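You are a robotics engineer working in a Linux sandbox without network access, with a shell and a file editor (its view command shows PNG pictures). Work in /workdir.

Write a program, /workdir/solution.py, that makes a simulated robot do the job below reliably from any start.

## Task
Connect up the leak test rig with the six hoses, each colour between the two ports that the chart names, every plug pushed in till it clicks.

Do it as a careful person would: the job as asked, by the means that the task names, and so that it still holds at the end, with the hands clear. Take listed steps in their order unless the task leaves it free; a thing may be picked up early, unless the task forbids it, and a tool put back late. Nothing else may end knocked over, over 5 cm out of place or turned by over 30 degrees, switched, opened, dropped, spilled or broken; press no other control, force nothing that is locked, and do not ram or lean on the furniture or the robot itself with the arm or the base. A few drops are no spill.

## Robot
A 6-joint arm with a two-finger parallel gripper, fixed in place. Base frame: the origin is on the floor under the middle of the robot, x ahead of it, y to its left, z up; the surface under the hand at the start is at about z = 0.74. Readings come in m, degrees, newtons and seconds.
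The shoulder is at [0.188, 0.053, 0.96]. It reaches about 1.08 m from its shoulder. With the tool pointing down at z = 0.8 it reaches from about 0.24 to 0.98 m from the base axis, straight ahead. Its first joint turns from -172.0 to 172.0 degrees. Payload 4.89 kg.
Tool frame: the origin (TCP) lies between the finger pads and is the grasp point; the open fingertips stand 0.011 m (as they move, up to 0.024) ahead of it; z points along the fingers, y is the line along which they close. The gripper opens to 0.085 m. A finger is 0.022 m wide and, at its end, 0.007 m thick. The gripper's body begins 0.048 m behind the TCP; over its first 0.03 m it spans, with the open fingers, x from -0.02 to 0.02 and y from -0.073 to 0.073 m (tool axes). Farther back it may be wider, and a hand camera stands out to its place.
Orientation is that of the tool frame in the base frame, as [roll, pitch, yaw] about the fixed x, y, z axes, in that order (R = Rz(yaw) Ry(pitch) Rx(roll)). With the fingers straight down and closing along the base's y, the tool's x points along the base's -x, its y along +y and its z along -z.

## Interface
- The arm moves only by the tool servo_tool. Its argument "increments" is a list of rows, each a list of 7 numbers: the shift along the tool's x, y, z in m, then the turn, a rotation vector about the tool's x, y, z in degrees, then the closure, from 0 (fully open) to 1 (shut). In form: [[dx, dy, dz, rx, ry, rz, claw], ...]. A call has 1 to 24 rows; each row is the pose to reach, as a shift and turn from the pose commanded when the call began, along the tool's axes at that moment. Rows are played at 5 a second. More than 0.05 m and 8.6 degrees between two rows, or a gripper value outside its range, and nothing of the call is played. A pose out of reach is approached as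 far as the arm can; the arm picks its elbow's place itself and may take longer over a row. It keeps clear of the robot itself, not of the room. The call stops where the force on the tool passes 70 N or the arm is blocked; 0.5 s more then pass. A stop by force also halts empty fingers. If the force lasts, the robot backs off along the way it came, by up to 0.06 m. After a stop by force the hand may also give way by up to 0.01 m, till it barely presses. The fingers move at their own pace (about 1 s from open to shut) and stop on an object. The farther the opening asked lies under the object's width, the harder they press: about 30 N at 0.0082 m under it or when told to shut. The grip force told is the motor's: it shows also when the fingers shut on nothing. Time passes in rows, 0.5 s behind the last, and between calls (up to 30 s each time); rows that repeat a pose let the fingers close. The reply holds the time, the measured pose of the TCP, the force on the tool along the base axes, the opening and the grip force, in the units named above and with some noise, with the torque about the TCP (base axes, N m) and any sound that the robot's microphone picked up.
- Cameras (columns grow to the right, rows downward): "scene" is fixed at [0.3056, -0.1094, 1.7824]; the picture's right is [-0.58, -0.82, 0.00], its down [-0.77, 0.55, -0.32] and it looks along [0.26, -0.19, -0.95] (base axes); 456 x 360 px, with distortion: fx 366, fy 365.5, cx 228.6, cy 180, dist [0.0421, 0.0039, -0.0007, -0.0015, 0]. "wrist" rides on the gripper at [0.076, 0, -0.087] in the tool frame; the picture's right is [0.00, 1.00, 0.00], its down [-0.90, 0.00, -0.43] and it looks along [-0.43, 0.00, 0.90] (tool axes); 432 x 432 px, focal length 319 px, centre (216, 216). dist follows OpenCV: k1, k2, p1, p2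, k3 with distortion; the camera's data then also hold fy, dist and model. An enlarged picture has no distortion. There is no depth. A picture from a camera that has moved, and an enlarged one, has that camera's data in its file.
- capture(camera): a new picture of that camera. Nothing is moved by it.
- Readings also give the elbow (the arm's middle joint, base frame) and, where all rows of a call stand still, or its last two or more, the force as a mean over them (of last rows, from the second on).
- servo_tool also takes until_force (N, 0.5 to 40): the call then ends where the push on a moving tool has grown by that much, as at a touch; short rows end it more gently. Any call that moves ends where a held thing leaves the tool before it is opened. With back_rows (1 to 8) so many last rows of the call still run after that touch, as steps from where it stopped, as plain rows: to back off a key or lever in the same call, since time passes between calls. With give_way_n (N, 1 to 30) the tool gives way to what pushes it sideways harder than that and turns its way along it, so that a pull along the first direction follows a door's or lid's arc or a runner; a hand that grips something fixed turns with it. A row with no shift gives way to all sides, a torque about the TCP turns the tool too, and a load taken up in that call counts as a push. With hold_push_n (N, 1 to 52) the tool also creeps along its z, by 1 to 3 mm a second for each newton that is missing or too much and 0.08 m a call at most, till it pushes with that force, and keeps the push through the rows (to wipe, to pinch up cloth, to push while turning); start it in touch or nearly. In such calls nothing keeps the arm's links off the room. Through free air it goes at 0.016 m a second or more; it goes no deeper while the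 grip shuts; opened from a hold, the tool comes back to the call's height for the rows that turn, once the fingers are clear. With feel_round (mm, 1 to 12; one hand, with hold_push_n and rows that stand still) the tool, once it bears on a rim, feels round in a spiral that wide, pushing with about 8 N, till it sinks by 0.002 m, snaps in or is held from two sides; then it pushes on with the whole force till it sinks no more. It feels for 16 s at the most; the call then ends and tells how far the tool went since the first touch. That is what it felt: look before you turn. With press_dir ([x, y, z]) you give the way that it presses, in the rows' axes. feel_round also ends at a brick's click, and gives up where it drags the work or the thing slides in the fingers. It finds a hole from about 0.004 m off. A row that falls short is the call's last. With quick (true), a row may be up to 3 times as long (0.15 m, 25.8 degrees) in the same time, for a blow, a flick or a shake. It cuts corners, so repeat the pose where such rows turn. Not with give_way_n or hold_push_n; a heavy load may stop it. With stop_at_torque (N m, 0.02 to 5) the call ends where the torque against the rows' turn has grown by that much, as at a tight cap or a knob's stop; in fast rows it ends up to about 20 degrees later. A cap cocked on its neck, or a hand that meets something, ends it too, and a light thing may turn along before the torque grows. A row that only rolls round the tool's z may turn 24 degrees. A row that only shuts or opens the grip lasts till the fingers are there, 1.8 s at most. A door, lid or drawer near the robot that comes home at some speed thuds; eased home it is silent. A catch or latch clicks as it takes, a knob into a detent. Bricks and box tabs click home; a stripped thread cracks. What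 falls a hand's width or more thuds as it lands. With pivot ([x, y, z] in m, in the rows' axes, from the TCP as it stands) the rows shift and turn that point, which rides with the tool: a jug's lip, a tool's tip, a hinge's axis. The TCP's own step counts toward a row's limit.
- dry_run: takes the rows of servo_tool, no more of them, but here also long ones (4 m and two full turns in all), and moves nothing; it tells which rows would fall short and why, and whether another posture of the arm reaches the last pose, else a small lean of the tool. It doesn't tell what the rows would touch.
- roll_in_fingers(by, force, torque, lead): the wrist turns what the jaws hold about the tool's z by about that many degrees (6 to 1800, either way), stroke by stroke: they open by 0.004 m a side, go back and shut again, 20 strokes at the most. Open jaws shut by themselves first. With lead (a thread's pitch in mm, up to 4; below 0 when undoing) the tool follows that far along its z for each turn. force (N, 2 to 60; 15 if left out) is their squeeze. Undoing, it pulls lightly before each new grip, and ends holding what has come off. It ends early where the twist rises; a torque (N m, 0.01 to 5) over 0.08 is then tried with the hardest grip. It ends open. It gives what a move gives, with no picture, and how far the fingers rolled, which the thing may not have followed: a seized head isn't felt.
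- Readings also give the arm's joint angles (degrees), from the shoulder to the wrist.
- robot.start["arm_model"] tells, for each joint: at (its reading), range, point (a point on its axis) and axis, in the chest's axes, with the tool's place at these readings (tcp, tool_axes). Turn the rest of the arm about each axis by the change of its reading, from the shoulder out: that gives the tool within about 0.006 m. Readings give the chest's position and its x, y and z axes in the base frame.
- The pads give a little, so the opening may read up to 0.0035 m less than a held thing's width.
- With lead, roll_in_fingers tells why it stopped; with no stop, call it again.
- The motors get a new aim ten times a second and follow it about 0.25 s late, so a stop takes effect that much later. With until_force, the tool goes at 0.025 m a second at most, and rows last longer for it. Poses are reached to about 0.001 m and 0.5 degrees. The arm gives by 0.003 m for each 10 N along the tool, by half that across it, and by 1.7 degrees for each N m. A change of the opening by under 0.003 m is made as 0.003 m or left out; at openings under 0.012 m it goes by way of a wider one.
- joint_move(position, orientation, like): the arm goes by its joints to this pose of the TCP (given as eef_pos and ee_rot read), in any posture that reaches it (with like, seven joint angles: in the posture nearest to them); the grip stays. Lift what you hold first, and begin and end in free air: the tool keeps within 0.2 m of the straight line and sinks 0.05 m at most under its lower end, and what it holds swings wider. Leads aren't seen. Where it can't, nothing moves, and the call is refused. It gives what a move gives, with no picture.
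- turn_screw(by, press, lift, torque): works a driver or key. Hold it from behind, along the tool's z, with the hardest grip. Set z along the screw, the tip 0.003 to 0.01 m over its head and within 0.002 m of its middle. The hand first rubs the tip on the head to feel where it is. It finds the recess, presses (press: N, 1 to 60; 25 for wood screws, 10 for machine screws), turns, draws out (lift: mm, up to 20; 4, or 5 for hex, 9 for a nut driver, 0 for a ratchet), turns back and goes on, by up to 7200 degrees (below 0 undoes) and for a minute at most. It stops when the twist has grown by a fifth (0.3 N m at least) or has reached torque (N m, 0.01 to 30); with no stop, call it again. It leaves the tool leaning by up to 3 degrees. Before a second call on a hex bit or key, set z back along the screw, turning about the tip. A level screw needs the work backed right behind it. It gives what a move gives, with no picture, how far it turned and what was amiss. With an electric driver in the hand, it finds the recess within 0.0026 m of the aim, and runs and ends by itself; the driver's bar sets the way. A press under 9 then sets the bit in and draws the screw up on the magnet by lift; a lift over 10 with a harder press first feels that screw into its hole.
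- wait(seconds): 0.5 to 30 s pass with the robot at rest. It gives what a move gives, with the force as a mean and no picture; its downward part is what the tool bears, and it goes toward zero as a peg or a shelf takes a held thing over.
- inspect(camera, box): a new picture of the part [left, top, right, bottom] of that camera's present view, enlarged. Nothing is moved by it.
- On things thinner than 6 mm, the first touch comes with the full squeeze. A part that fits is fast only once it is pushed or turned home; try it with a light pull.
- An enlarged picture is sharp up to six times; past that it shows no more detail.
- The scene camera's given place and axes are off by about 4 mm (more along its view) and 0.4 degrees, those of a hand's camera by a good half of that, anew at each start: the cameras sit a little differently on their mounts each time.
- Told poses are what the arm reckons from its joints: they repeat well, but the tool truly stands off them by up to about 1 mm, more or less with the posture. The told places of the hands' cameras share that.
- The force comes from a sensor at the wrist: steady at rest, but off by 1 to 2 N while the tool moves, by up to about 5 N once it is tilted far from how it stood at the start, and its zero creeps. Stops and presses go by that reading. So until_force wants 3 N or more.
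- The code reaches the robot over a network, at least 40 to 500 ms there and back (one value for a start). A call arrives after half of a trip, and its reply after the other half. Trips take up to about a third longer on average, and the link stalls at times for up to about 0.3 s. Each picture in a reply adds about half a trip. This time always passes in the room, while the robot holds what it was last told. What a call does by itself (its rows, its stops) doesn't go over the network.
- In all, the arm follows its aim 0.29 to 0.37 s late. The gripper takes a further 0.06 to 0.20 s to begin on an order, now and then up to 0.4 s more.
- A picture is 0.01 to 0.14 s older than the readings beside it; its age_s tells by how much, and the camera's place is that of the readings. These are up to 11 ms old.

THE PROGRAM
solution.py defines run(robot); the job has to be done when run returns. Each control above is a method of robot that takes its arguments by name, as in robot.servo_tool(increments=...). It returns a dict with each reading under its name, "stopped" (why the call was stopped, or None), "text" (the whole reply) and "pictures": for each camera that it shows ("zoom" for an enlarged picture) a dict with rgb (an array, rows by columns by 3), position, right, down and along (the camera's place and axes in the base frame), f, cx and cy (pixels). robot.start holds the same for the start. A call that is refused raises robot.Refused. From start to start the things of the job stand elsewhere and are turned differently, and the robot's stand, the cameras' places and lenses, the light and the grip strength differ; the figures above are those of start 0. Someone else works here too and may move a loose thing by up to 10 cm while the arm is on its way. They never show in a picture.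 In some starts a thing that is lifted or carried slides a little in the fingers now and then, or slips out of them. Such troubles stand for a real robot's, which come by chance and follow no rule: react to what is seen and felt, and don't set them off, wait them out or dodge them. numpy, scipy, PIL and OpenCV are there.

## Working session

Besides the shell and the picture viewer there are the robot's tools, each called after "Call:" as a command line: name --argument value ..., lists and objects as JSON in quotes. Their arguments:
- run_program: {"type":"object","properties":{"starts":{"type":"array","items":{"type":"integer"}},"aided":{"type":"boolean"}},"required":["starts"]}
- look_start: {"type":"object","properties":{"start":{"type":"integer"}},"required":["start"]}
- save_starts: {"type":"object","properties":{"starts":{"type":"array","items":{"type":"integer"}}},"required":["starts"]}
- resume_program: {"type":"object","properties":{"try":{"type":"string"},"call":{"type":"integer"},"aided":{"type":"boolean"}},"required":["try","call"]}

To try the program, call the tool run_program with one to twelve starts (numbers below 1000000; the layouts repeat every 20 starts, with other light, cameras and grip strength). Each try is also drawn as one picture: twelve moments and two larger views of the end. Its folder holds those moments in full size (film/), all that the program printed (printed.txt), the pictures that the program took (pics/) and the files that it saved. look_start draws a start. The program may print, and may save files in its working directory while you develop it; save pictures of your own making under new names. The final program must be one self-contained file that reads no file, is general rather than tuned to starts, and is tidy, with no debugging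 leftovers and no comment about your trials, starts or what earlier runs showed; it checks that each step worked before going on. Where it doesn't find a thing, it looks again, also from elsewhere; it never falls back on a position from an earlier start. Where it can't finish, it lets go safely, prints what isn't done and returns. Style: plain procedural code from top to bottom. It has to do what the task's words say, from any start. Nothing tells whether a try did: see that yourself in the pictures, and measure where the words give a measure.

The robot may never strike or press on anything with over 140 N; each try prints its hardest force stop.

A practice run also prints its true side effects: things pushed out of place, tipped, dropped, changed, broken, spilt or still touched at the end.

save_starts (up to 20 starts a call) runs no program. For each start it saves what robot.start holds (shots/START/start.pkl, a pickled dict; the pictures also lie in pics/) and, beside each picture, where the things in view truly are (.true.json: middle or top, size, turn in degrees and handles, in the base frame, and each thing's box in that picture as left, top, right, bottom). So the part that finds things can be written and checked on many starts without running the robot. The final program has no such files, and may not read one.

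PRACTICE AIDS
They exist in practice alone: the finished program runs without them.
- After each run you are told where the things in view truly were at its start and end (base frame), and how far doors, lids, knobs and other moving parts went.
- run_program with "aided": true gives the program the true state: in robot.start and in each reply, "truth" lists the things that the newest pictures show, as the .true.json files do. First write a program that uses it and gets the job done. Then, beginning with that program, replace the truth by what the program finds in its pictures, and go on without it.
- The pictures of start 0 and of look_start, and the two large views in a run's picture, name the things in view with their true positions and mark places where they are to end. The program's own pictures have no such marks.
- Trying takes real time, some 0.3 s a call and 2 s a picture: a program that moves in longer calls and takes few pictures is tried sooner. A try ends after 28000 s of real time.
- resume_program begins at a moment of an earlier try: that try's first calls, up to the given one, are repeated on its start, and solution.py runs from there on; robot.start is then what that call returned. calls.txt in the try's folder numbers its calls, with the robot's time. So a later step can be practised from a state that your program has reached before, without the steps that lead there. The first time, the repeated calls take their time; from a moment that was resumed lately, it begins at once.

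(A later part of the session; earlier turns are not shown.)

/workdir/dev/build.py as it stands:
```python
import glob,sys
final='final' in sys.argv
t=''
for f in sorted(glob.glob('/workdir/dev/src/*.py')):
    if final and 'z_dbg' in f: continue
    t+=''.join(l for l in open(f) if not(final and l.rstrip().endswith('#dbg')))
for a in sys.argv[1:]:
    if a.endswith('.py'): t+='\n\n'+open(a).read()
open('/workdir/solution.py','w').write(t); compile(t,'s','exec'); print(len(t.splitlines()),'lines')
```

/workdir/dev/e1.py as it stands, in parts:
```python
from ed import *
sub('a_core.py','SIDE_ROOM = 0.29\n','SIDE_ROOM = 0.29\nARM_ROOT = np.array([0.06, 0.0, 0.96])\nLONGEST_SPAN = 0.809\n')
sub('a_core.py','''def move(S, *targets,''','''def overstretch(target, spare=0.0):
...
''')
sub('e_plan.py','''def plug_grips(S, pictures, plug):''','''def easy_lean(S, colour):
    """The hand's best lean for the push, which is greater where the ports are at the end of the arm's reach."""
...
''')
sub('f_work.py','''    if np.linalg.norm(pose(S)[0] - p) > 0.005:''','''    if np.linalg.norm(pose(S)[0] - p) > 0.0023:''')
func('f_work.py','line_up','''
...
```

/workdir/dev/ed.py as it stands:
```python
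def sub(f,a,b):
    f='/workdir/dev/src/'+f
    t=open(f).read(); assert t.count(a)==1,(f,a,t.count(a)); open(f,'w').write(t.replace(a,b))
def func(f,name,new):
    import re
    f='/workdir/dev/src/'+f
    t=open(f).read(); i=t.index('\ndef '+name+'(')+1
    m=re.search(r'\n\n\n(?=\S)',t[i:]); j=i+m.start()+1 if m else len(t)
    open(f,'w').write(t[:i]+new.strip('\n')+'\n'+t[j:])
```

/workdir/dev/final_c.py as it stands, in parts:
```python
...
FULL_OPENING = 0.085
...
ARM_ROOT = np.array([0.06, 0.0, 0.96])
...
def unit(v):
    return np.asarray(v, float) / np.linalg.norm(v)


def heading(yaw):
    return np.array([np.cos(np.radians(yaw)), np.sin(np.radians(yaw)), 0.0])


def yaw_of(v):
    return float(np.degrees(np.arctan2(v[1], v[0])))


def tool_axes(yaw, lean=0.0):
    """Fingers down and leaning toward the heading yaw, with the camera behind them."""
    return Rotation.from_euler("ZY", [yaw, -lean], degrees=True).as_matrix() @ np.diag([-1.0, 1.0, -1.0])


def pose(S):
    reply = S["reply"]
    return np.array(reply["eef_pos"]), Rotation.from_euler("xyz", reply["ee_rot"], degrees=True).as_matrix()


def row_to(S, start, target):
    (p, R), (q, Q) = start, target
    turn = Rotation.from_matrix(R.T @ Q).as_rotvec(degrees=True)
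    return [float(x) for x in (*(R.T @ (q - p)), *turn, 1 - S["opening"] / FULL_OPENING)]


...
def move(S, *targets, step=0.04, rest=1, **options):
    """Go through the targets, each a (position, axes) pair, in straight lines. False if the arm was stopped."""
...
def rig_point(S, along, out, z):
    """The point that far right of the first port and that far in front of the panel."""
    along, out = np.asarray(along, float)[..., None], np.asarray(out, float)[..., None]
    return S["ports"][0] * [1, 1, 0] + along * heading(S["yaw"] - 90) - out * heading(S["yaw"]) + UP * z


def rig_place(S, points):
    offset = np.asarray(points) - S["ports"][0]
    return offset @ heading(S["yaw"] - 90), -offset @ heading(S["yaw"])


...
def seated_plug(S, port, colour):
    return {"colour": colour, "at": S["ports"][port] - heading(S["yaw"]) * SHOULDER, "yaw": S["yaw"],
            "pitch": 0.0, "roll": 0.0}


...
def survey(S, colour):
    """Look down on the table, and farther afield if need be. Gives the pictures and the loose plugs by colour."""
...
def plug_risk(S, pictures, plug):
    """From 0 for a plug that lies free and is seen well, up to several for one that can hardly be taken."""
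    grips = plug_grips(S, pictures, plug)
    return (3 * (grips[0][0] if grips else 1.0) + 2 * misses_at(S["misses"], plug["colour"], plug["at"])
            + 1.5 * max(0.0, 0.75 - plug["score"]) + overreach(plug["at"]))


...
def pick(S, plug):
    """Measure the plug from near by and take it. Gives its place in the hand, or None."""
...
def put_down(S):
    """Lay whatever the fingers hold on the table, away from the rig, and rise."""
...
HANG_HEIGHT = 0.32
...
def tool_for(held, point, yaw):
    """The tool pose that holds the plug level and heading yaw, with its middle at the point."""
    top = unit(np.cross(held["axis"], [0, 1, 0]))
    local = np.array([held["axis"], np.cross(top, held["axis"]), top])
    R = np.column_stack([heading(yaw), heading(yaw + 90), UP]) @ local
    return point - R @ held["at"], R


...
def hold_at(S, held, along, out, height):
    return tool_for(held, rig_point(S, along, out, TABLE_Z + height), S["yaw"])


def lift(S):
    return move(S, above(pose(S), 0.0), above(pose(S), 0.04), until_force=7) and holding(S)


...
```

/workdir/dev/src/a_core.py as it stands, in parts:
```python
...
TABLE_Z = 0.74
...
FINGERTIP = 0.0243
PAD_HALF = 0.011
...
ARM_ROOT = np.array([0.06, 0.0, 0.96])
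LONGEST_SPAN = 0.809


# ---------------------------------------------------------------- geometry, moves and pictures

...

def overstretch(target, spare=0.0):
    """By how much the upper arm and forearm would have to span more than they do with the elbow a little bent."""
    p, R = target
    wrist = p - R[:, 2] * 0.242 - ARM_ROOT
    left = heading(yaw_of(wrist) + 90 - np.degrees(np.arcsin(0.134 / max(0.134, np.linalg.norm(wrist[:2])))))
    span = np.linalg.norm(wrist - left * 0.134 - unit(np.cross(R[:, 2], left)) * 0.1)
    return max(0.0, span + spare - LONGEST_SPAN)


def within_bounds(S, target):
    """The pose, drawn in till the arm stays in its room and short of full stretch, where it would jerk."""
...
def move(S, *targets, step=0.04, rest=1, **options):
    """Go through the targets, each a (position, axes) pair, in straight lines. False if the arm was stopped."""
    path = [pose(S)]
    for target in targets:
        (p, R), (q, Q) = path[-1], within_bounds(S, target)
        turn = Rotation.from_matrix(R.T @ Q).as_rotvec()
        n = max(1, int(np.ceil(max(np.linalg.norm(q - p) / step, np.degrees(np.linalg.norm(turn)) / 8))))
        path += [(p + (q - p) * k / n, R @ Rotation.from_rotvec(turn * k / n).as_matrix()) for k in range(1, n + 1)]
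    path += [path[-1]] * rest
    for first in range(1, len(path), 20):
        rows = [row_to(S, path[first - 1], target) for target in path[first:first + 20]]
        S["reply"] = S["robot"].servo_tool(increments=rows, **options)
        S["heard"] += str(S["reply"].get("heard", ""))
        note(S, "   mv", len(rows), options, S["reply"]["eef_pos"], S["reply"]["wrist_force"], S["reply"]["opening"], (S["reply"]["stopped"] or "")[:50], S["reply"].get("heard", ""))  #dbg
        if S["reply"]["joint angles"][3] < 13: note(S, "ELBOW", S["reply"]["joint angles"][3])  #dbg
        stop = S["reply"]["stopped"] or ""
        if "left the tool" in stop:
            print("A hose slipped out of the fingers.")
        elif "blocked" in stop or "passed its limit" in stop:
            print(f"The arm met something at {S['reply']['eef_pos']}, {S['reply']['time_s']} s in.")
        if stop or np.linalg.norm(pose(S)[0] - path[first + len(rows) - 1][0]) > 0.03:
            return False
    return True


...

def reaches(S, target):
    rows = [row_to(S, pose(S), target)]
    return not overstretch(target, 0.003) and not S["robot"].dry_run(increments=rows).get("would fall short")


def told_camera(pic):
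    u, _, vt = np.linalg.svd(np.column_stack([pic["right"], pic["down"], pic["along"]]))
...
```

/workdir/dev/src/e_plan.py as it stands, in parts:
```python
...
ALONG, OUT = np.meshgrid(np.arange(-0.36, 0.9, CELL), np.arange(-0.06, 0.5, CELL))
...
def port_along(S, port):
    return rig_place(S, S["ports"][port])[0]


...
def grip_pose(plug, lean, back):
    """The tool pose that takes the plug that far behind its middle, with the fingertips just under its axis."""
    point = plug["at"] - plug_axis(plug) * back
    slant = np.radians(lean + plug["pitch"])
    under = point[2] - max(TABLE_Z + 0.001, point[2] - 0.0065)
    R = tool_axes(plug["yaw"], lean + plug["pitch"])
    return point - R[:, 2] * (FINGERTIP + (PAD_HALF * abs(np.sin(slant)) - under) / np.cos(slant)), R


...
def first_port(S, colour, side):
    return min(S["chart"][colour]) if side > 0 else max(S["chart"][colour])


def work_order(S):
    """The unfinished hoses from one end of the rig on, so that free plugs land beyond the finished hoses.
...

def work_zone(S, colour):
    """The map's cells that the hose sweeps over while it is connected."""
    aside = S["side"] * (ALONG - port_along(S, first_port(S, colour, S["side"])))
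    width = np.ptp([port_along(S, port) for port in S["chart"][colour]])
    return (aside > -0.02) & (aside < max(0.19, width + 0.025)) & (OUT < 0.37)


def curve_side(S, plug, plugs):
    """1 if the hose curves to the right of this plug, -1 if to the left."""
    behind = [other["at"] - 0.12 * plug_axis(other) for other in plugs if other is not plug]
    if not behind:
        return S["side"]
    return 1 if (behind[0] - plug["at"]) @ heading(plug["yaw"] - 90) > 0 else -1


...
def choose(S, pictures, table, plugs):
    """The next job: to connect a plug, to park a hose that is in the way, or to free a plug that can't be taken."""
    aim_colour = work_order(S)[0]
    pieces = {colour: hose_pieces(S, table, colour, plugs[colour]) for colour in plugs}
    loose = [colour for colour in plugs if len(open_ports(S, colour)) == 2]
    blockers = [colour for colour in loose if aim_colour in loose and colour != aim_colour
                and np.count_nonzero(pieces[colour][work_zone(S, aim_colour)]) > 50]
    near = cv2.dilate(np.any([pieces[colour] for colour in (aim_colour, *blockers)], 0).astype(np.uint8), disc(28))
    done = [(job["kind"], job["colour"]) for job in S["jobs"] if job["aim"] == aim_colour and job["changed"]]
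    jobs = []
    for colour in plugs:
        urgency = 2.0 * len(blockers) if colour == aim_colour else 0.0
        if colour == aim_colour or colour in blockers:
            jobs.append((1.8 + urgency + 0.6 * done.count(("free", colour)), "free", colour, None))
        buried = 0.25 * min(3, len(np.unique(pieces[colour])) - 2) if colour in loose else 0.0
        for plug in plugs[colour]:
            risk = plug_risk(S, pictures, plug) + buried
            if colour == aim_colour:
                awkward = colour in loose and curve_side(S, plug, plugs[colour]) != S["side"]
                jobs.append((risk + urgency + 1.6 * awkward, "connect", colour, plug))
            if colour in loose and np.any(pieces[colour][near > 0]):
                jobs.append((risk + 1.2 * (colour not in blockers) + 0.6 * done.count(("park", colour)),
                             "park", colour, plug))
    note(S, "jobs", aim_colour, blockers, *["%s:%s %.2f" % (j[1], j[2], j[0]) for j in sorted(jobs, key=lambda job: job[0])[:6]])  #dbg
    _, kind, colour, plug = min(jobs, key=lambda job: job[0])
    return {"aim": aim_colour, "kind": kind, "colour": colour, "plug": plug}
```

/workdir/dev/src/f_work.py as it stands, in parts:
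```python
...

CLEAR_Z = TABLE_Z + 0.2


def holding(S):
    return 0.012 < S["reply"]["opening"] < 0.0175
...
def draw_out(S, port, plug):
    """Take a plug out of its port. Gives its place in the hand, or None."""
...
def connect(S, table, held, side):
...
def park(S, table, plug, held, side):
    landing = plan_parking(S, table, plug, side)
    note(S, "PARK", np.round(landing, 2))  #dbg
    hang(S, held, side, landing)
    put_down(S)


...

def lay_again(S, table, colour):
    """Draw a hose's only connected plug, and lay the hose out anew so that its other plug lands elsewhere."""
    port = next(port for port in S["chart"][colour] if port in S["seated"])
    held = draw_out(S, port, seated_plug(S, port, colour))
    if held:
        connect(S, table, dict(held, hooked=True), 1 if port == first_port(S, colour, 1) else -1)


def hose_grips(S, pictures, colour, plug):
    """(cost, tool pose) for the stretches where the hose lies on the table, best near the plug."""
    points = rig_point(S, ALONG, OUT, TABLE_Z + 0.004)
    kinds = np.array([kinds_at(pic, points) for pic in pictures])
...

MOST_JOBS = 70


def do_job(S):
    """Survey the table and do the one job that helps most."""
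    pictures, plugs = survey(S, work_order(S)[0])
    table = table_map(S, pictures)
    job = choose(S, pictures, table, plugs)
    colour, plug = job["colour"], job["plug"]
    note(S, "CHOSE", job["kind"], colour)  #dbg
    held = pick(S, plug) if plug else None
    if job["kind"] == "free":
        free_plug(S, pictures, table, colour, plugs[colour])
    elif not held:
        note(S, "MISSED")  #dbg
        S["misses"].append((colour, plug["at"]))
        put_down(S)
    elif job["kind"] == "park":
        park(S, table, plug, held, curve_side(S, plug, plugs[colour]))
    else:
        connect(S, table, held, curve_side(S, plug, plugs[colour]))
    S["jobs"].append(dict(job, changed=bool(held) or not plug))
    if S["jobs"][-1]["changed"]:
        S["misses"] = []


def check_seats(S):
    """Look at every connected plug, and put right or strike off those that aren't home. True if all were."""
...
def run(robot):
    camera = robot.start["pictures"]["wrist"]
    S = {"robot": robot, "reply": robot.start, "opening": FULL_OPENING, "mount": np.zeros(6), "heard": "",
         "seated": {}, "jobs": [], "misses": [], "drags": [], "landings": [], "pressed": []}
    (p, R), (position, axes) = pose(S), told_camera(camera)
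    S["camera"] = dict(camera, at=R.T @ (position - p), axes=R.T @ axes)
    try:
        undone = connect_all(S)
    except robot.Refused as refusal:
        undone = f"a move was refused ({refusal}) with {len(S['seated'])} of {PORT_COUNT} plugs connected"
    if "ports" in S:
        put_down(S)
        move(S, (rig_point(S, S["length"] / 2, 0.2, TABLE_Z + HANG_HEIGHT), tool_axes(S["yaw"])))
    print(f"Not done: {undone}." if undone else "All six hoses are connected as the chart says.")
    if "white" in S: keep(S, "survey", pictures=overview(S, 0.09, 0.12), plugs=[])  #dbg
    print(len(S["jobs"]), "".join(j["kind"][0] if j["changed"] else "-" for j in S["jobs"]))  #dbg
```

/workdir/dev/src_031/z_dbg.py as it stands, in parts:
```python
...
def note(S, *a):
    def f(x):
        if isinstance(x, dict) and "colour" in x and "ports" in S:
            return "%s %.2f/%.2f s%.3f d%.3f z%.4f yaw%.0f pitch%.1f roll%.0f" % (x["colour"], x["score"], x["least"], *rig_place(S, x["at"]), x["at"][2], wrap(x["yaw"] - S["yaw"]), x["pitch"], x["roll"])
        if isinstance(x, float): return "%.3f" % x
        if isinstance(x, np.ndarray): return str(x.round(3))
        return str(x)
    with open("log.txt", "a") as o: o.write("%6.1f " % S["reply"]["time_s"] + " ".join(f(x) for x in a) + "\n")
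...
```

View /workdir/pics/a.png

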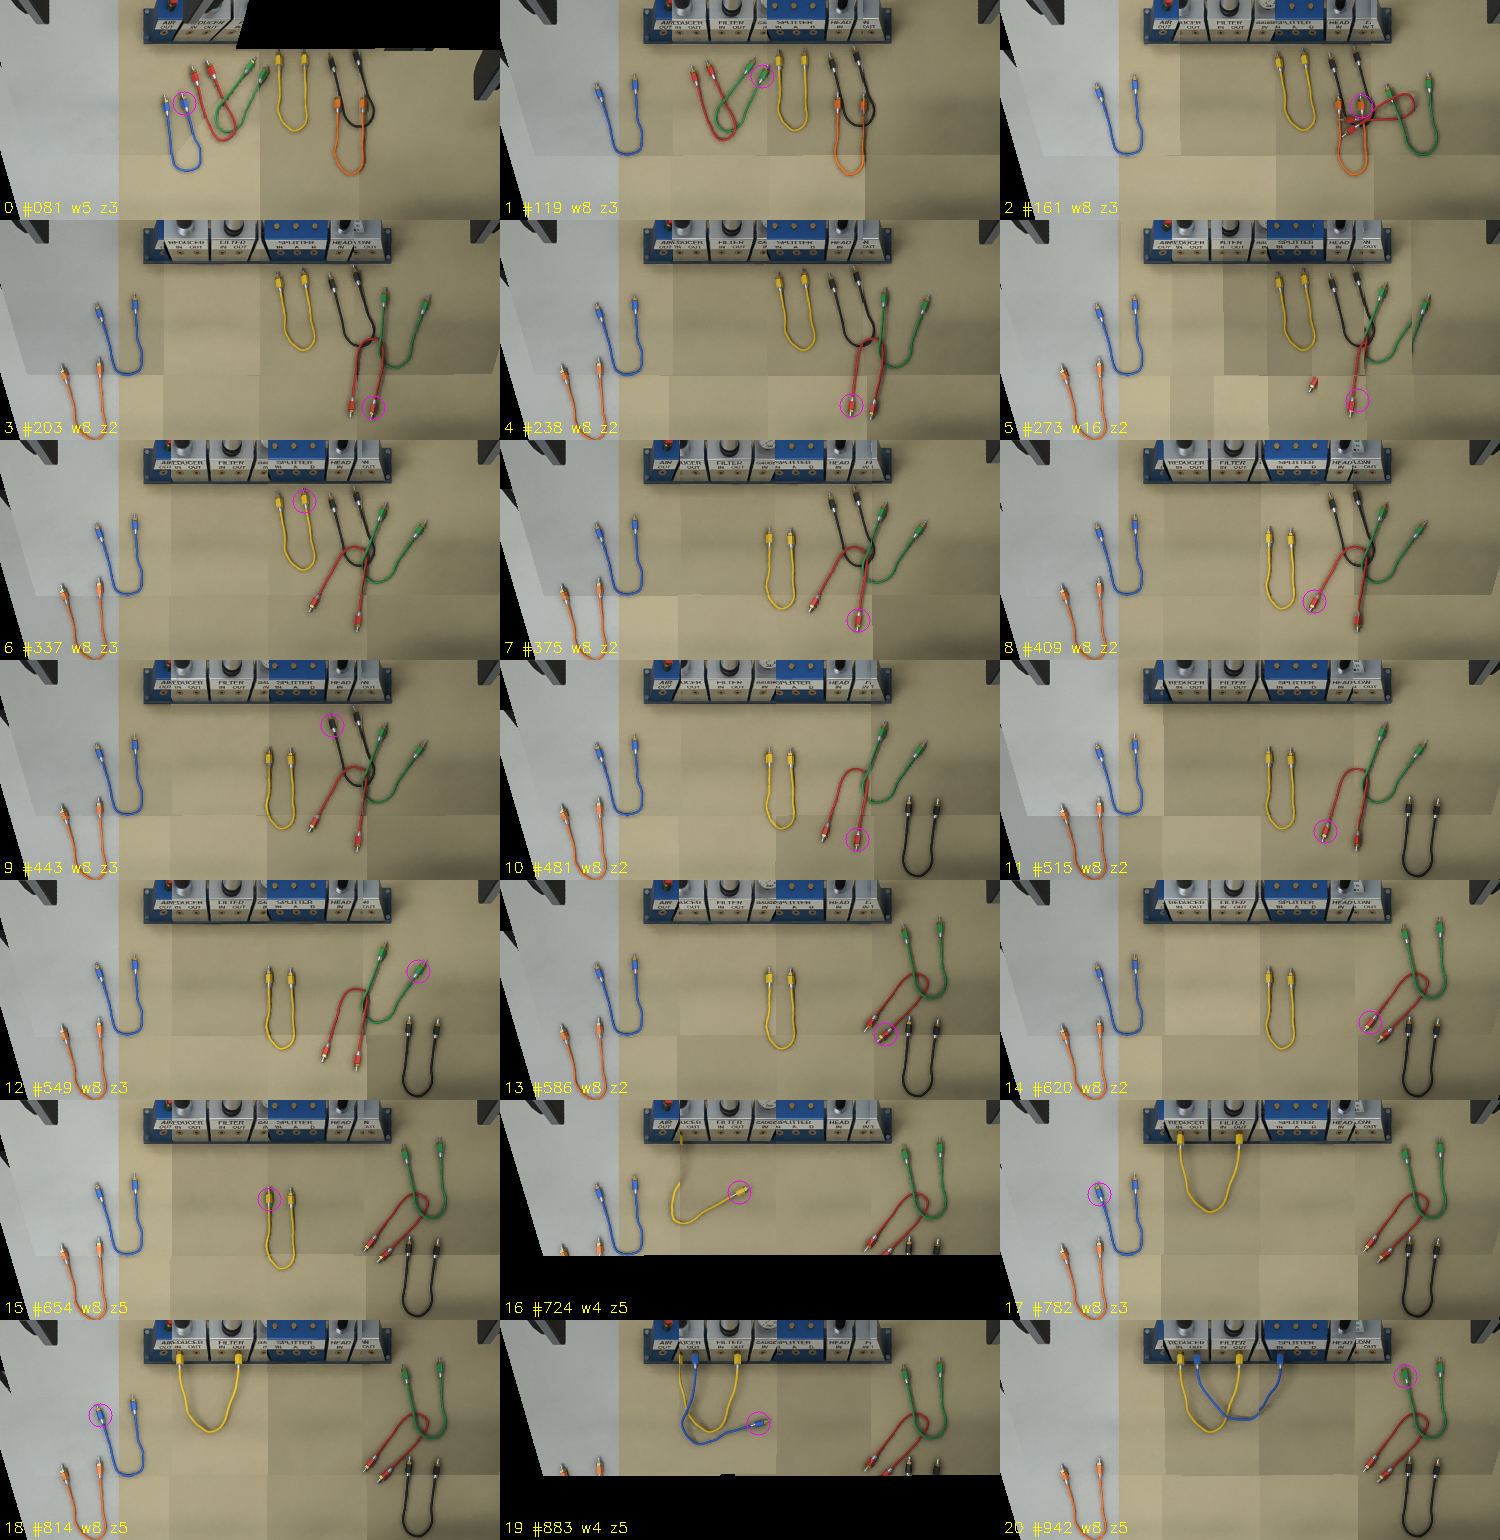

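```bash
cd /workdir/dev; python3 v4.py 051_start728 0.77 0.269 0 21 42; cp ../pics/a.png ../pics/b.png; python3 v4.py 051_start728 0.77 0.269 0 42 64
```

```text
64
{'position': [0.5417, 0.3791, 1.1358], 'right': [-0.006, 1.0, -0.0008], 'down': [0.9017, 0.0058, 0.4323], 'along': [0.4323, 0.0019, -0.9017], 'f': 318.9, 'cx': 216.0, 'cy': 216.0, 'age_s': 0.024}
64
{'position': [0.5417, 0.3791, 1.1358], 'right': [-0.006, 1.0, -0.0008], 'down': [0.9017, 0.0058, 0.4323], 'along': [0.4323, 0.0019, -0.9017], 'f': 318.9, 'cx': 216.0, 'cy': 216.0, 'age_s': 0.024}
```

View /workdir/pics/b.png

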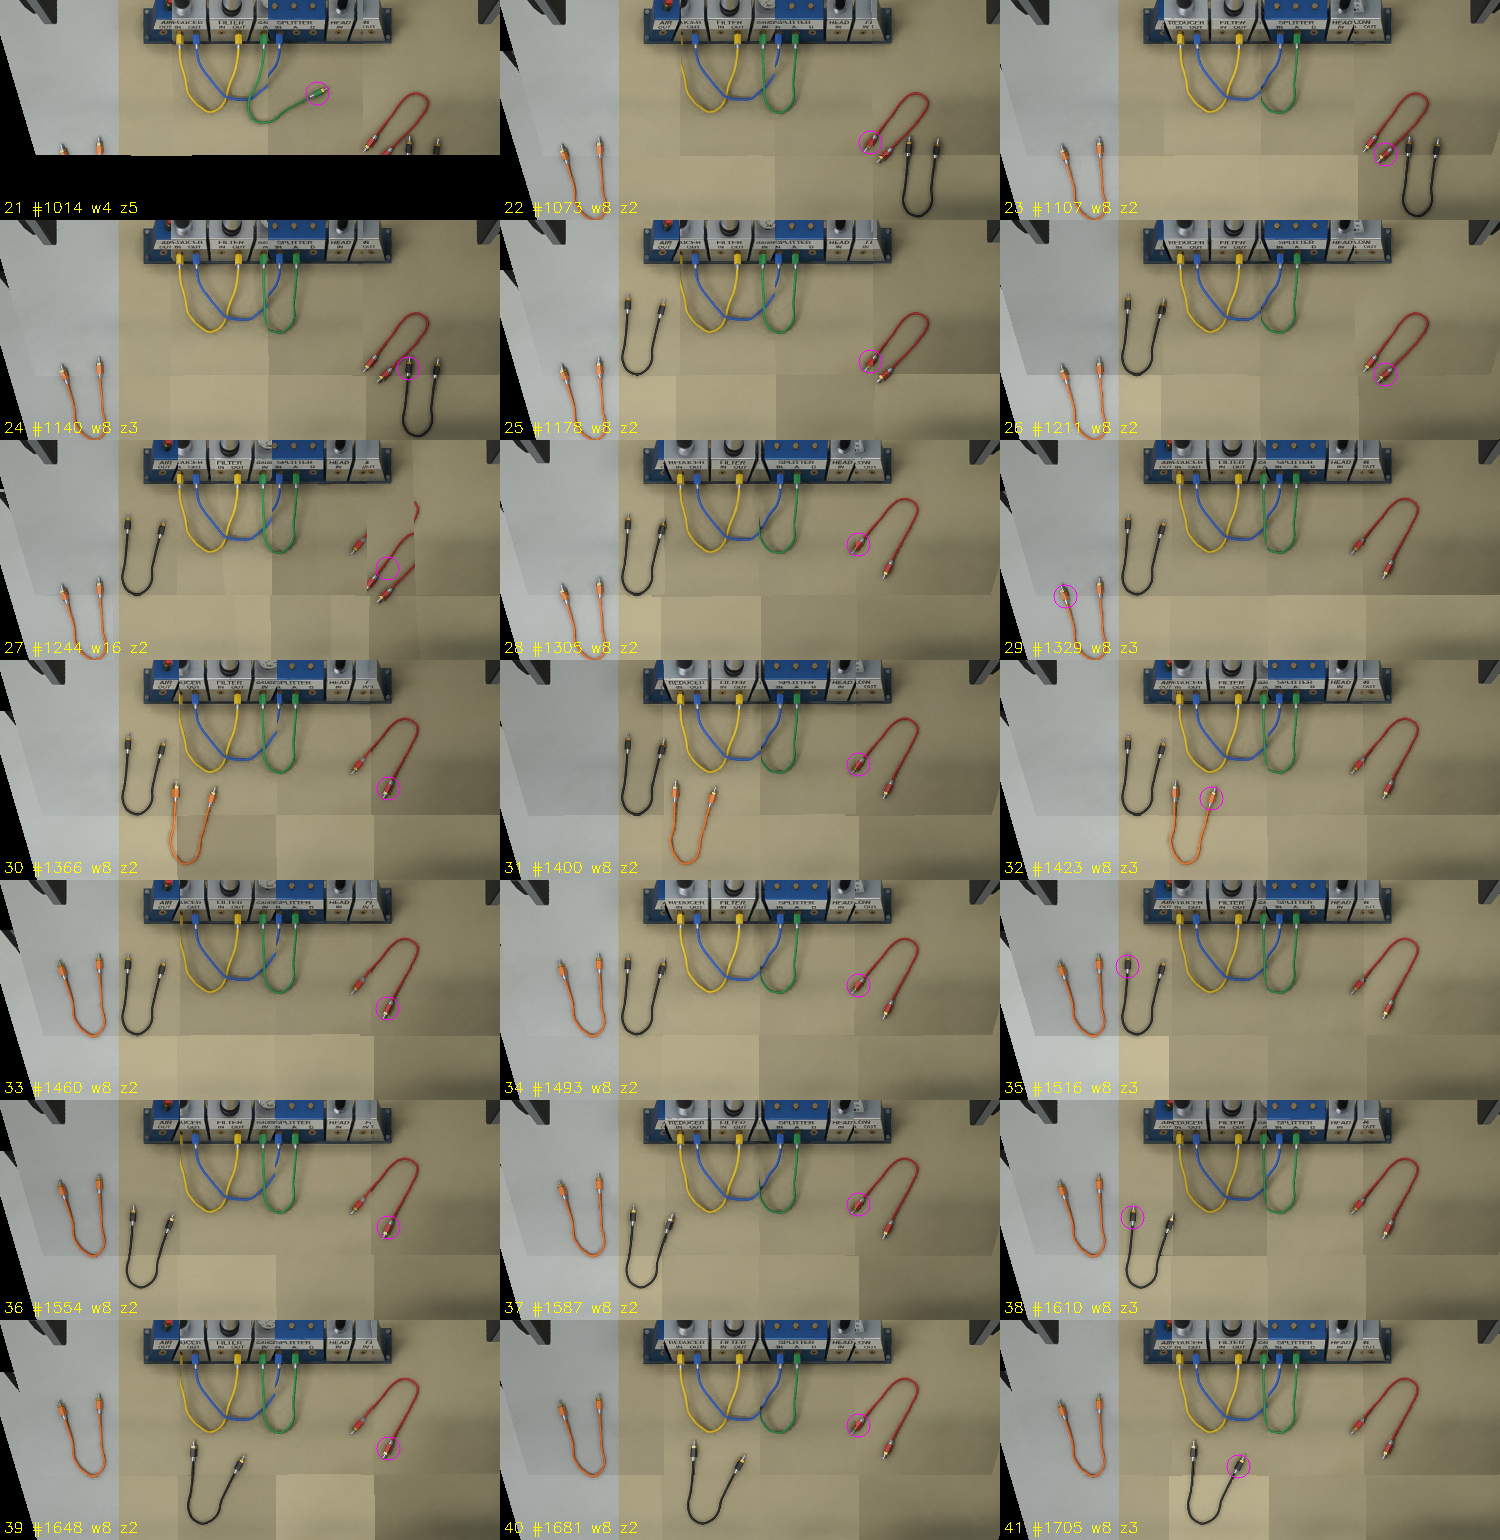

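View /workdir/pics/a.png

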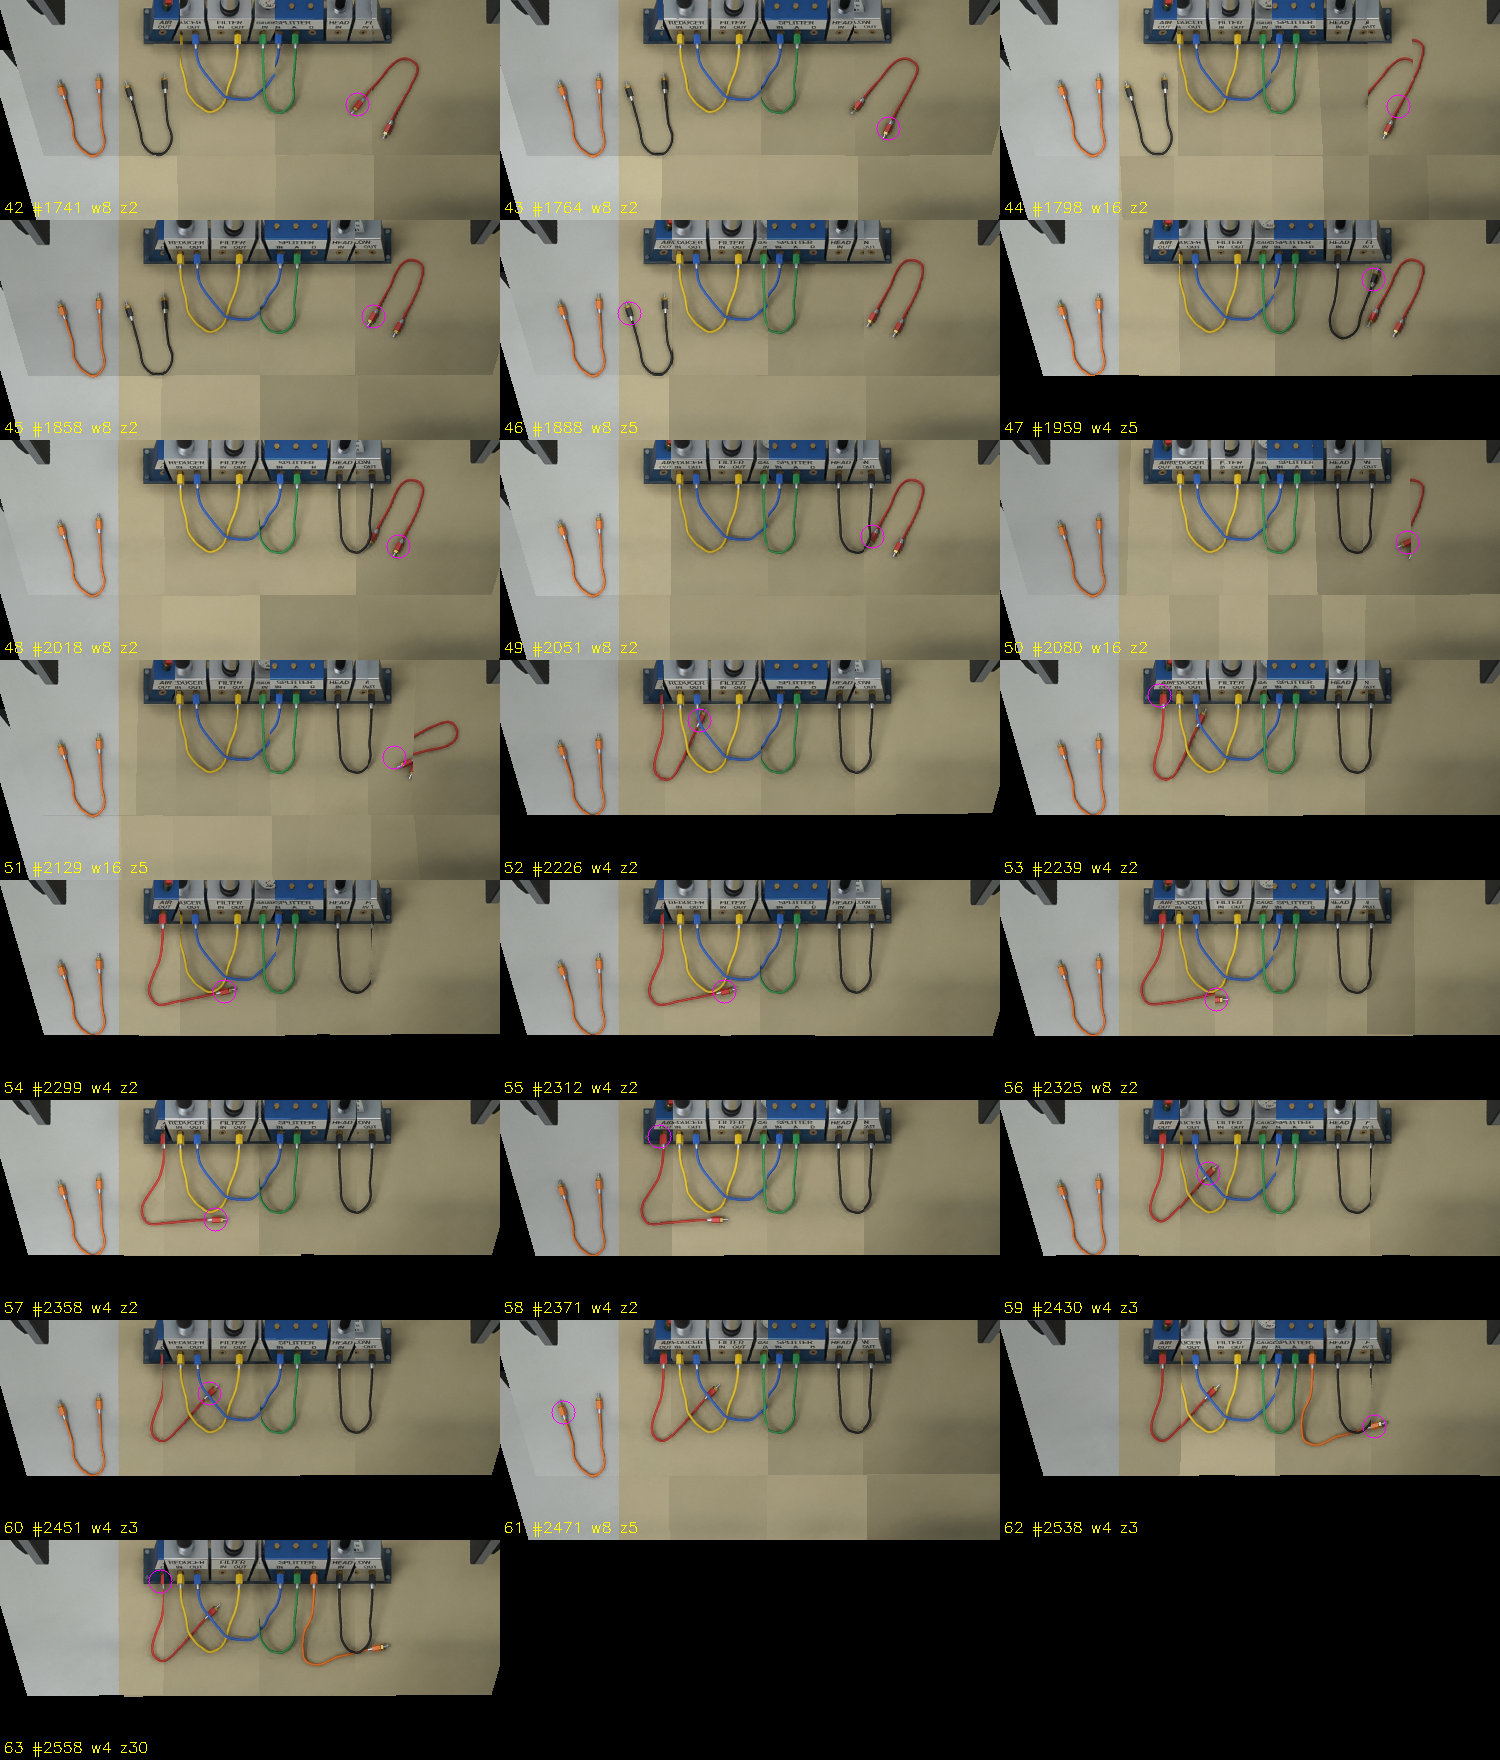

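```bash
cd /workdir/dev; cp -r src src_051; python3 - <<'E'
import json,glob
L=open('/workdir/runs/051_start728/calls.txt').read().splitlines()
k=[i for i,l in enumerate(L) if 'dry_run' in l]
g=[i for i in k if i-1 not in k and i+1 in k]
print([L[i] for i in g][:8]); print(L[g[0]-6:g[0]+14])
E
cat > x10.py <<'E'
def run(robot):
    S = {"robot": robot, "reply": robot.start, "opening": FULL_OPENING, "heard": ""}
    print(robot.start["joint angles"], robot.start["eef_pos"])
    p0, R0 = pose(S)
    at = np.array([0.46, -0.26, 0.77])
    def sp(t):
        p, R = t
        wrist = p - R[:, 2] * 0.242 - ARM_ROOT
        left = heading(yaw_of(wrist) + 90 - np.degrees(np.arcsin(0.134 / max(0.134, np.linalg.norm(wrist[:2])))))
        return yaw_of(-unit(np.cross(R[:, 2], left)) @ R)
    print("spin now", sp((p0, R0)))
    for yaw in (100, 115, 120, 125, 130, 135, 140, 145, 150, 175):
        t = (at, tool_axes(yaw, 15))
        r = robot.dry_run(increments=[row_to(S, (p0, R0), t)])
        half = ((at + p0) / 2, tool_axes((yaw - 360) / 2, 10))
        r2 = robot.dry_run(increments=[row_to(S, (p0, R0), half), row_to(S, (p0, R0), t)])
        print(yaw, round(sp(t), 1), "short:", str(r.get("would fall short"))[:110], "| long:", str(r2.get("would fall short"))[:110])
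E
python3 build.py x10.py
```

```text
['194 400.9 s dry_run', '227 449.8 s dry_run', '287 567.0 s dry_run', '356 703.4 s dry_run', '389 748.0 s dry_run', '458 881.0 s dry_run', '491 925.4 s dry_run', '560 1061.4 s dry_run']
['188 371.1 s servo_tool', '189 371.2 s capture', '190 397.5 s servo_tool', '191 397.6 s inspect', '192 399.6 s servo_tool', '193 399.7 s inspect', '194 400.9 s dry_run', '195 401.0 s dry_run', '196 401.1 s dry_run', '197 401.2 s dry_run', '198 401.3 s dry_run', '199 401.4 s dry_run', '200 401.5 s dry_run', '201 401.6 s dry_run', '202 401.7 s dry_run', '203 401.8 s dry_run', '204 401.9 s dry_run', '205 402.1 s dry_run', '206 403.4 s servo_tool', '207 405.7 s servo_tool']
1431 lines
```

Call:
resume_program --try "051_start728" --call 193

```text
start 728: the program ran to its end; ended at 402 s after 20 calls; force stops 0; side effects: none; picture: runs/052_start728/film.png
truly, at the start (base frame, m): red hose middle [0.592, 0.126, 0.746]; red hose plug middle [0.683, 0.183, 0.747], turned -74.0 degrees; red hose plug middle [0.699, 0.143, 0.747], turned -66.0 degrees; yellow hose middle [0.618, -0.064, 0.744]; yellow hose plug middle [0.722, -0.029, 0.747], turned -88.0 degrees; yellow hose plug middle [0.724, -0.093, 0.747], turned -88.0 degrees; blue hose middle [0.511, 0.21, 0.744]; blue hose plug middle [0.609, 0.255, 0.747], turned -82.0 degrees; blue hose plug middle [0.618, 0.21, 0.747], turned -73.0 degrees; green hose middle [0.608, 0.081, 0.746]; green hose plug middle [0.708, 0.044, 0.748], turned -126.0 degrees; green hose plug middle [0.687, 0.01, 0.747], turned -116.0 degrees; orange hose middle [0.508, -0.206, 0.745]; orange hose plug middle [0.615, -0.175, 0.747], turned -90.0 degrees; orange hose plug middle [0.613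, -0.241, 0.748], turned -91.0 degrees; black hose middle [0.623, -0.221, 0.744]
truly, at the end (base frame, m): red hose middle [0.504, -0.254, 0.749]; red hose plug middle [0.397, -0.264, 0.748], turned 77.0 degrees; red hose plug middle [0.403, -0.209, 0.747], turned 83.0 degrees; yellow hose middle [0.618, -0.078, 0.744]; yellow hose plug middle [0.718, -0.029, 0.747], turned -80.0 degrees; yellow hose plug middle [0.726, -0.093, 0.747], turned -81.0 degrees; blue hose middle [0.55, 0.356, 0.744]; blue hose plug middle [0.642, 0.422, 0.747], turned -71.0 degrees; blue hose plug middle [0.663, 0.332, 0.747], turned -86.0 degrees; green hose middle [0.568, -0.323, 0.747]; green hose plug middle [0.678, -0.292, 0.749], turned -93.0 degrees; green hose plug middle [0.661, -0.395, 0.747], turned -111.0 degrees; orange hose middle [0.392, 0.447, 0.744]; orange hose plug middle [0.503, 0.421, 0.747], turned -87.0 degrees; black hose middle [0.623, -0.221, 0.744]; black hose plug middle [0.716, -0.161, 0.747], turned -74.0 degrees
[-65.2, 2.2, 0.0, 122.4, 128.9, 81.0, -64.9] [0.4074, -0.3426, 0.9311]
spin now 64.8911655417572
100 153.7 short: None | long: None
115 166.7 short: None | long: None
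120 170.9 short: None | long: None
125 175.2 short: None | long: None
130 179.4 short: row 1 (row 1: joint 6 at its end (1 is at the shoulder); short by 0.006 m and 5.0 degrees; another posture of  | long: row 2 (row 2: joint 6 at its end (1 is at the shoulder); short by 0.001 m and 4.0 degrees; another posture of 
135 -176.3 short: row 1 (row 1: joint 6 at its end (1 is at the shoulder); short by 0.011 m and 9.0 degrees; another posture of  | long: row 2 (row 2: joint 6 at its end (1 is at the shoulder); short by 0.003 m and 9.0 degrees; another posture of 
140 -172.1 short: row 1 (row 1: joint 6 at its end (1 is at the shoulder); short by 0.019 m and 15.0 degrees; another posture of | long: row 2 (row 2: joint 6 at its end (1 is at the shoulder); short by 0.005 m and 14.0 degrees; another posture of
145 -167.8 short: row 1 (row 1: joint 6 at its end (1 is at the shoulder); short by 0.025 m and 20.0 degrees; another posture of | long: row 2 (row 2: joint 6 at its end (1 is at the shoulder); short by 0.006 m and 19.0 degrees; another posture of
150 -163.5 short: row 1 (row 1: joint 6 at its end (1 is at the shoulder); short by 0.031 m and 26.0 degrees; another posture of | long: row 2 (row 2: joint 6 at its end (1 is at the shoulder); short by 0.008 m and 24.0 degrees; another posture of
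175 -141.6 short: row 1 (row 1: joint 6 at its end (1 is at the shoulder); short by 0.053 m and 51.0 degrees; another posture of | long: row 2 (row 2: joint 6 at its end (1 is at the shoulder); short by 0.016 m and 49.0 degrees; another posture of
```

```bash
cd /workdir/dev; cat > e2.py <<'E'
from ed import *
sub('a_core.py','LONGEST_SPAN = 0.809\n','LONGEST_SPAN = 0.809\nMOST_SPIN = 172\nCLEAR_Z = TABLE_Z + 0.2\n')
sub('f_work.py','CLEAR_Z = TABLE_Z + 0.2\n\n\n','')
func('a_core.py','overstretch','''
def arm_shape(target):
    """How far the upper arm and forearm span at this tool pose, and the hand's heading against the arm's own."""
    p, R = target
    wrist = p - R[:, 2] * 0.242 - ARM_ROOT
    left = heading(yaw_of(wrist) + 90 - np.degrees(np.arcsin(0.134 / max(0.134, np.linalg.norm(wrist[:2])))))
    link = unit(np.cross(R[:, 2], left))
    return np.linalg.norm(wrist - left * 0.134 - link * 0.1), yaw_of(-link @ R)


def overstretch(target, spare=0.0):
    """By how much the arm would have to span more than it does with the elbow a little bent."""
    return max(0.0, arm_shape(target)[0] + spare - LONGEST_SPAN)


def spin(target):
    return arm_shape(target)[1]


def with_spin(target, angle):
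    """The pose turned by the last joint alone, to that heading against the arm's."""
    return target[0], target[1] @ Rotation.from_euler("z", spin(target) - angle, degrees=True).as_matrix()


def route(start, target):
    """The target, and before it a raised halfway pose if the short turn might run into the last joint's stop."""
    if abs(spin(target) + yaw_of(target[0]) - spin(start) - yaw_of(start[0])) < 150:
        return [target]
    middle = (start[0] + target[0]) / 2
    halfway = np.r_[middle[:2], max(middle[2], CLEAR_Z)], start[1]
    return [with_spin(halfway, (spin(start) + spin(target)) / 2), target]
''')
sub('a_core.py','''    for target in targets:
        (p, R), (q, Q) = path[-1], within_bounds(S, target)
''','''    for target in [way for leg in zip([pose(S), *targets], targets) for way in route(*leg)]:
        (p, R), (q, Q) = path[-1], within_bounds(S, target)
''')
sub('a_core.py','''        S["heard"] += str(S["reply"].get("heard", ""))
''','''        S["heard"] += str(S["reply"].get("heard", ""))
        S["popped"] |= "pop" in str(S["reply"].get("heard", ""))
''')
func('a_core.py','reaches','''
def reaches(S, target):
    rows = [row_to(S, pose(S), with_spin(target, spin(pose(S))))]
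    return (abs(spin(target)) < MOST_SPIN + 1 and not overstretch(target, 0.003)
            and not S["robot"].dry_run(increments=rows).get("would fall short"))
''')
sub('e_plan.py','''    return point - R[:, 2] * (FINGERTIP + (PAD_HALF * abs(np.sin(slant)) - under) / np.cos(slant)), R
''','''    target = point - R[:, 2] * (FINGERTIP + (PAD_HALF * abs(np.sin(slant)) - under) / np.cos(slant)), R
    return with_spin(target, np.clip(spin(target), -MOST_SPIN, MOST_SPIN))
''')
sub('e_plan.py','// 16,','// 24,')
func('e_plan.py','work_zone','''
def laying_side(S, colour):
    """The side on which the hose's free plug is to land: that to which the work goes on, unless more plugs sit there."""
    def plugs_beyond(side):
        start = port_along(S, first_port(S, colour, side))
        return sum(side * (port_along(S, port) - start) > 0.12 for port in set(S["seated"]) - set(S["chart"][colour]))

    return min((S["side"], -S["side"]), key=plugs_beyond)


def work_zone(S, colour):
    """The map's cells that the hose sweeps over while it is connected."""
    side = laying_side(S, colour)
    aside = side * (ALONG - port_along(S, first_port(S, colour, side)))
    width = np.ptp([port_along(S, port) for port in S["chart"][colour]])
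    return (aside > -0.02) & (aside < max(0.19, width + 0.025)) & (OUT < 0.37)
''')
sub('e_plan.py','''"""The side on which the hose's free plug is to land: that to which the work goes on, unless more plugs sit there."""''','''"""The side on which the hose's free plug is to land: the way the work goes on, unless more plugs sit there."""''')
sub('e_plan.py','''    if not behind:
        return S["side"]
''','''    if not behind:
        return laying_side(S, plug["colour"])
''')
sub('e_plan.py','for colour in (aim_colour, *blockers)], 0)','for colour in blockers or [aim_colour]], 0)')
sub('e_plan.py','plugs[colour]) != S["side"]','plugs[colour]) != laying_side(S, colour)')
func('f_work.py','lay_again','''
def lay_again(S, table, colour):
    """Draw a hose's only connected plug and lay the hose out anew, or park it if the other plug should go in first."""
    port = next(port for port in S["chart"][colour] if port in S["seated"])
    plug, side = seated_plug(S, port, colour), 1 if port == first_port(S, colour, 1) else -1
    held = draw_out(S, port, plug)
    if held and side == laying_side(S, colour):
        connect(S, table, dict(held, hooked=True), side)
    elif held:
        park(S, table, plug, held, side)
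''')
sub('f_work.py','MOST_JOBS = 70','MOST_JOBS = 110')
sub('f_work.py','''            do_job(S)
        if check_seats''','''            S["popped"] = False
            do_job(S)
            if S["popped"]:
                check_seats(S)
        if check_seats''')
sub('f_work.py','''"seated": {}, "jobs"''','''"popped": False, "seated": {}, "jobs"''')
E
python3 e2.py; sed -n 1,12p src/f_work.py; cat runs 2>/dev/null; cat ../runs/0[234]*/log.txt | grep " mv " | sed 's/.*\] [0-9.]* //' | sed 's/stopped in row [0-9]*: .\{0,35\}//' | sort | uniq -c | sort -rn | head -12
python3 - <<'E'
from lib import *
for yaw in (0,100,125,130,135,140,175,-100,-170):
    t=grip_pose({'at':np.array([0.46,-0.26,0.747]),'yaw':yaw,'pitch':0},15,0.003)
    s=(np.array([0.4074,-0.3426,0.93]),tool_axes(0,10))
    print(yaw,round(spin(t),1),round(yaw_of(-t[1][:,0]),1),[(round(spin(w)),w[0].round(2)) for w in route(s,t)])
S={'ports':np.array([[0.77,0.269-a,0.78] for a in (0,.058,.096,.153,.192,.25,.307,.346,.384,.442,.5,.538)]),'yaw':0,'side':1,'chart':dict(red=(0,3),yellow=(1,4),blue=(2,6),green=(5,7),orange=(8,10),black=(9,11))}
for side in (1,-1):
    S['side']=side; S['seated']={}; S['jobs']=[]
    for c in work_order(S):
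        print(c,laying_side(S,c),end='; '); S['seated'].update({p:c for p in S['chart'][c]})
    print('| last:',[(c,laying_side(S,c)) for c in S['chart']])
E
```

```text
# ---------------------------------------------------------------- gripping

def holding(S):
    return 0.012 < S["reply"]["opening"] < 0.0175


def above(target, height):
    p, R = target
    return p - R[:, 2] * 0.03 + UP * height, R

  19606  
    311  snap
     68 
     26  pop
      5  thud
      1 ud
      1 d
0 56.0 -0.0 [(56, array([ 0.45, -0.26,  0.77]))]
100 154.2 100.0 [(154, array([ 0.46, -0.27,  0.77]))]
125 172.0 121.6 [(172, array([ 0.46, -0.27,  0.77]))]
130 172.0 122.3 [(172, array([ 0.47, -0.27,  0.77]))]
135 -172.0 139.5 [(-54, array([ 0.44, -0.3 ,  0.94])), (-172, array([ 0.47, -0.27,  0.77]))]
140 -172.0 140.2 [(-54, array([ 0.44, -0.3 ,  0.94])), (-172, array([ 0.47, -0.27,  0.77]))]
175 -142.1 175.0 [(-39, array([ 0.44, -0.3 ,  0.94])), (-142, array([ 0.47, -0.26,  0.77]))]
-100 -57.2 -100.0 [(-57, array([ 0.46, -0.25,  0.77]))]
-170 -128.6 -170.0 [(-32, array([ 0.44, -0.3 ,  0.94])), (-129, array([ 0.47, -0.26,  0.77]))]
red 1; yellow 1; blue 1; green 1; orange 1; black 1; | last: [('red', -1), ('yellow', -1), ('blue', -1), ('green', 1), ('orange', 1), ('black', 1)]
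black -1; orange -1; green -1; blue -1; yellow -1; red -1; | last: [('red', -1), ('yellow', -1), ('blue', -1), ('green', 1), ('orange', 1), ('black', 1)]
```

```bash
cd /workdir/dev; python3 build.py; cat > x11.py <<'E'
_do_job = do_job
_rng = np.random.default_rng()
def do_job(S):
    if len(S.setdefault("turned", [])) >= 3:
        return _do_job(S)
    pictures, plugs = survey(S, work_order(S)[0])
    plug = min((p for c in plugs if c not in S["turned"] for p in plugs[c]), key=lambda p: plug_risk(S, pictures, p) + 0.3 * _rng.random())
    S["turned"].append(plug["colour"])
    held = pick(S, plug)
    if held:
        along = float(np.clip(rig_place(S, plug["at"])[0], 0, S["length"])); out = _rng.uniform(0.2, 0.3)
        want = _rng.choice([-1, 1]) * _rng.uniform(135, 172)
        def at(h):
            t = hold_at(S, held, along, out, h)
            t = tool_for(held, rig_point(S, along, out, TABLE_Z + h), S["yaw"] + want - spin(t))
            return with_spin(t, want)
        note(S, "INJECT turn", plug["colour"], float(want))
        lift(S) and move(S, hold_at(S, held, along, out, HANG_HEIGHT), until_force=7) and move(S, at(HANG_HEIGHT), rest=3) and move(S, at(0.1), step=0.015)
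    put_down(S)
E
cat > x12.py <<'E'
_order = work_order
def work_order(S):
    last = S.setdefault("last", LAST[int(abs(S["robot"].start["eef_pos"][0]) * 1e4) % len(LAST)])
    order = _order(S)
    return [c for c in order if c != last] + [c for c in order if c == last]
LAST = ["red", "yellow", "blue", "green", "red", "orange"]
E
```

```text
1453 lines
```

Call:
resume_program --try "051_start728" --call 193

```text
start 728: the program crashed; ended at 400 s after 0 calls; force stops 0; side effects: none; picture: runs/053_start728/film.png
truly, at the start (base frame, m): red hose middle [0.592, 0.126, 0.746]; red hose plug middle [0.683, 0.183, 0.747], turned -74.0 degrees; red hose plug middle [0.699, 0.143, 0.747], turned -66.0 degrees; yellow hose middle [0.618, -0.064, 0.744]; yellow hose plug middle [0.722, -0.029, 0.747], turned -88.0 degrees; yellow hose plug middle [0.724, -0.093, 0.747], turned -88.0 degrees; blue hose middle [0.511, 0.21, 0.744]; blue hose plug middle [0.609, 0.255, 0.747], turned -82.0 degrees; blue hose plug middle [0.618, 0.21, 0.747], turned -73.0 degrees; green hose middle [0.608, 0.081, 0.746]; green hose plug middle [0.708, 0.044, 0.748], turned -126.0 degrees; green hose plug middle [0.687, 0.01, 0.747], turned -116.0 degrees; orange hose middle [0.508, -0.206, 0.745]; orange hose plug middle [0.615, -0.175, 0.747], turned -90.0 degrees; orange hose plug middle [0.613, -0.241, 0.748], turned -91.0 degrees; black hose middle [0.623, -0.221, 0.744]
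truly, at the end (base frame, m): red hose middle [0.504, -0.254, 0.749]; red hose plug middle [0.397, -0.264, 0.748], turned 77.0 degrees; red hose plug middle [0.403, -0.209, 0.747], turned 83.0 degrees; yellow hose middle [0.618, -0.078, 0.744]; yellow hose plug middle [0.718, -0.029, 0.747], turned -80.0 degrees; yellow hose plug middle [0.726, -0.093, 0.747], turned -81.0 degrees; blue hose middle [0.55, 0.356, 0.744]; blue hose plug middle [0.642, 0.422, 0.747], turned -71.0 degrees; blue hose plug middle [0.663, 0.332, 0.747], turned -86.0 degrees; green hose middle [0.568, -0.323, 0.747]; green hose plug middle [0.678, -0.292, 0.749], turned -93.0 degrees; green hose plug middle [0.661, -0.395, 0.747], turned -111.0 degrees; orange hose middle [0.392, 0.447, 0.744]; orange hose plug middle [0.503, 0.421, 0.747], turned -87.0 degrees; black hose middle [0.623, -0.221, 0.744]; black hose plug middle [0.716, -0.161, 0.747], turned -74.0 degrees
Traceback (most recent call last):
  File "solution.py", line 1419, in run
    camera = robot.start["pictures"]["wrist"]
             ~~~~~~~~~~~~~~~~~~~~~~~^^^^^^^^^
KeyError: 'wrist'
```

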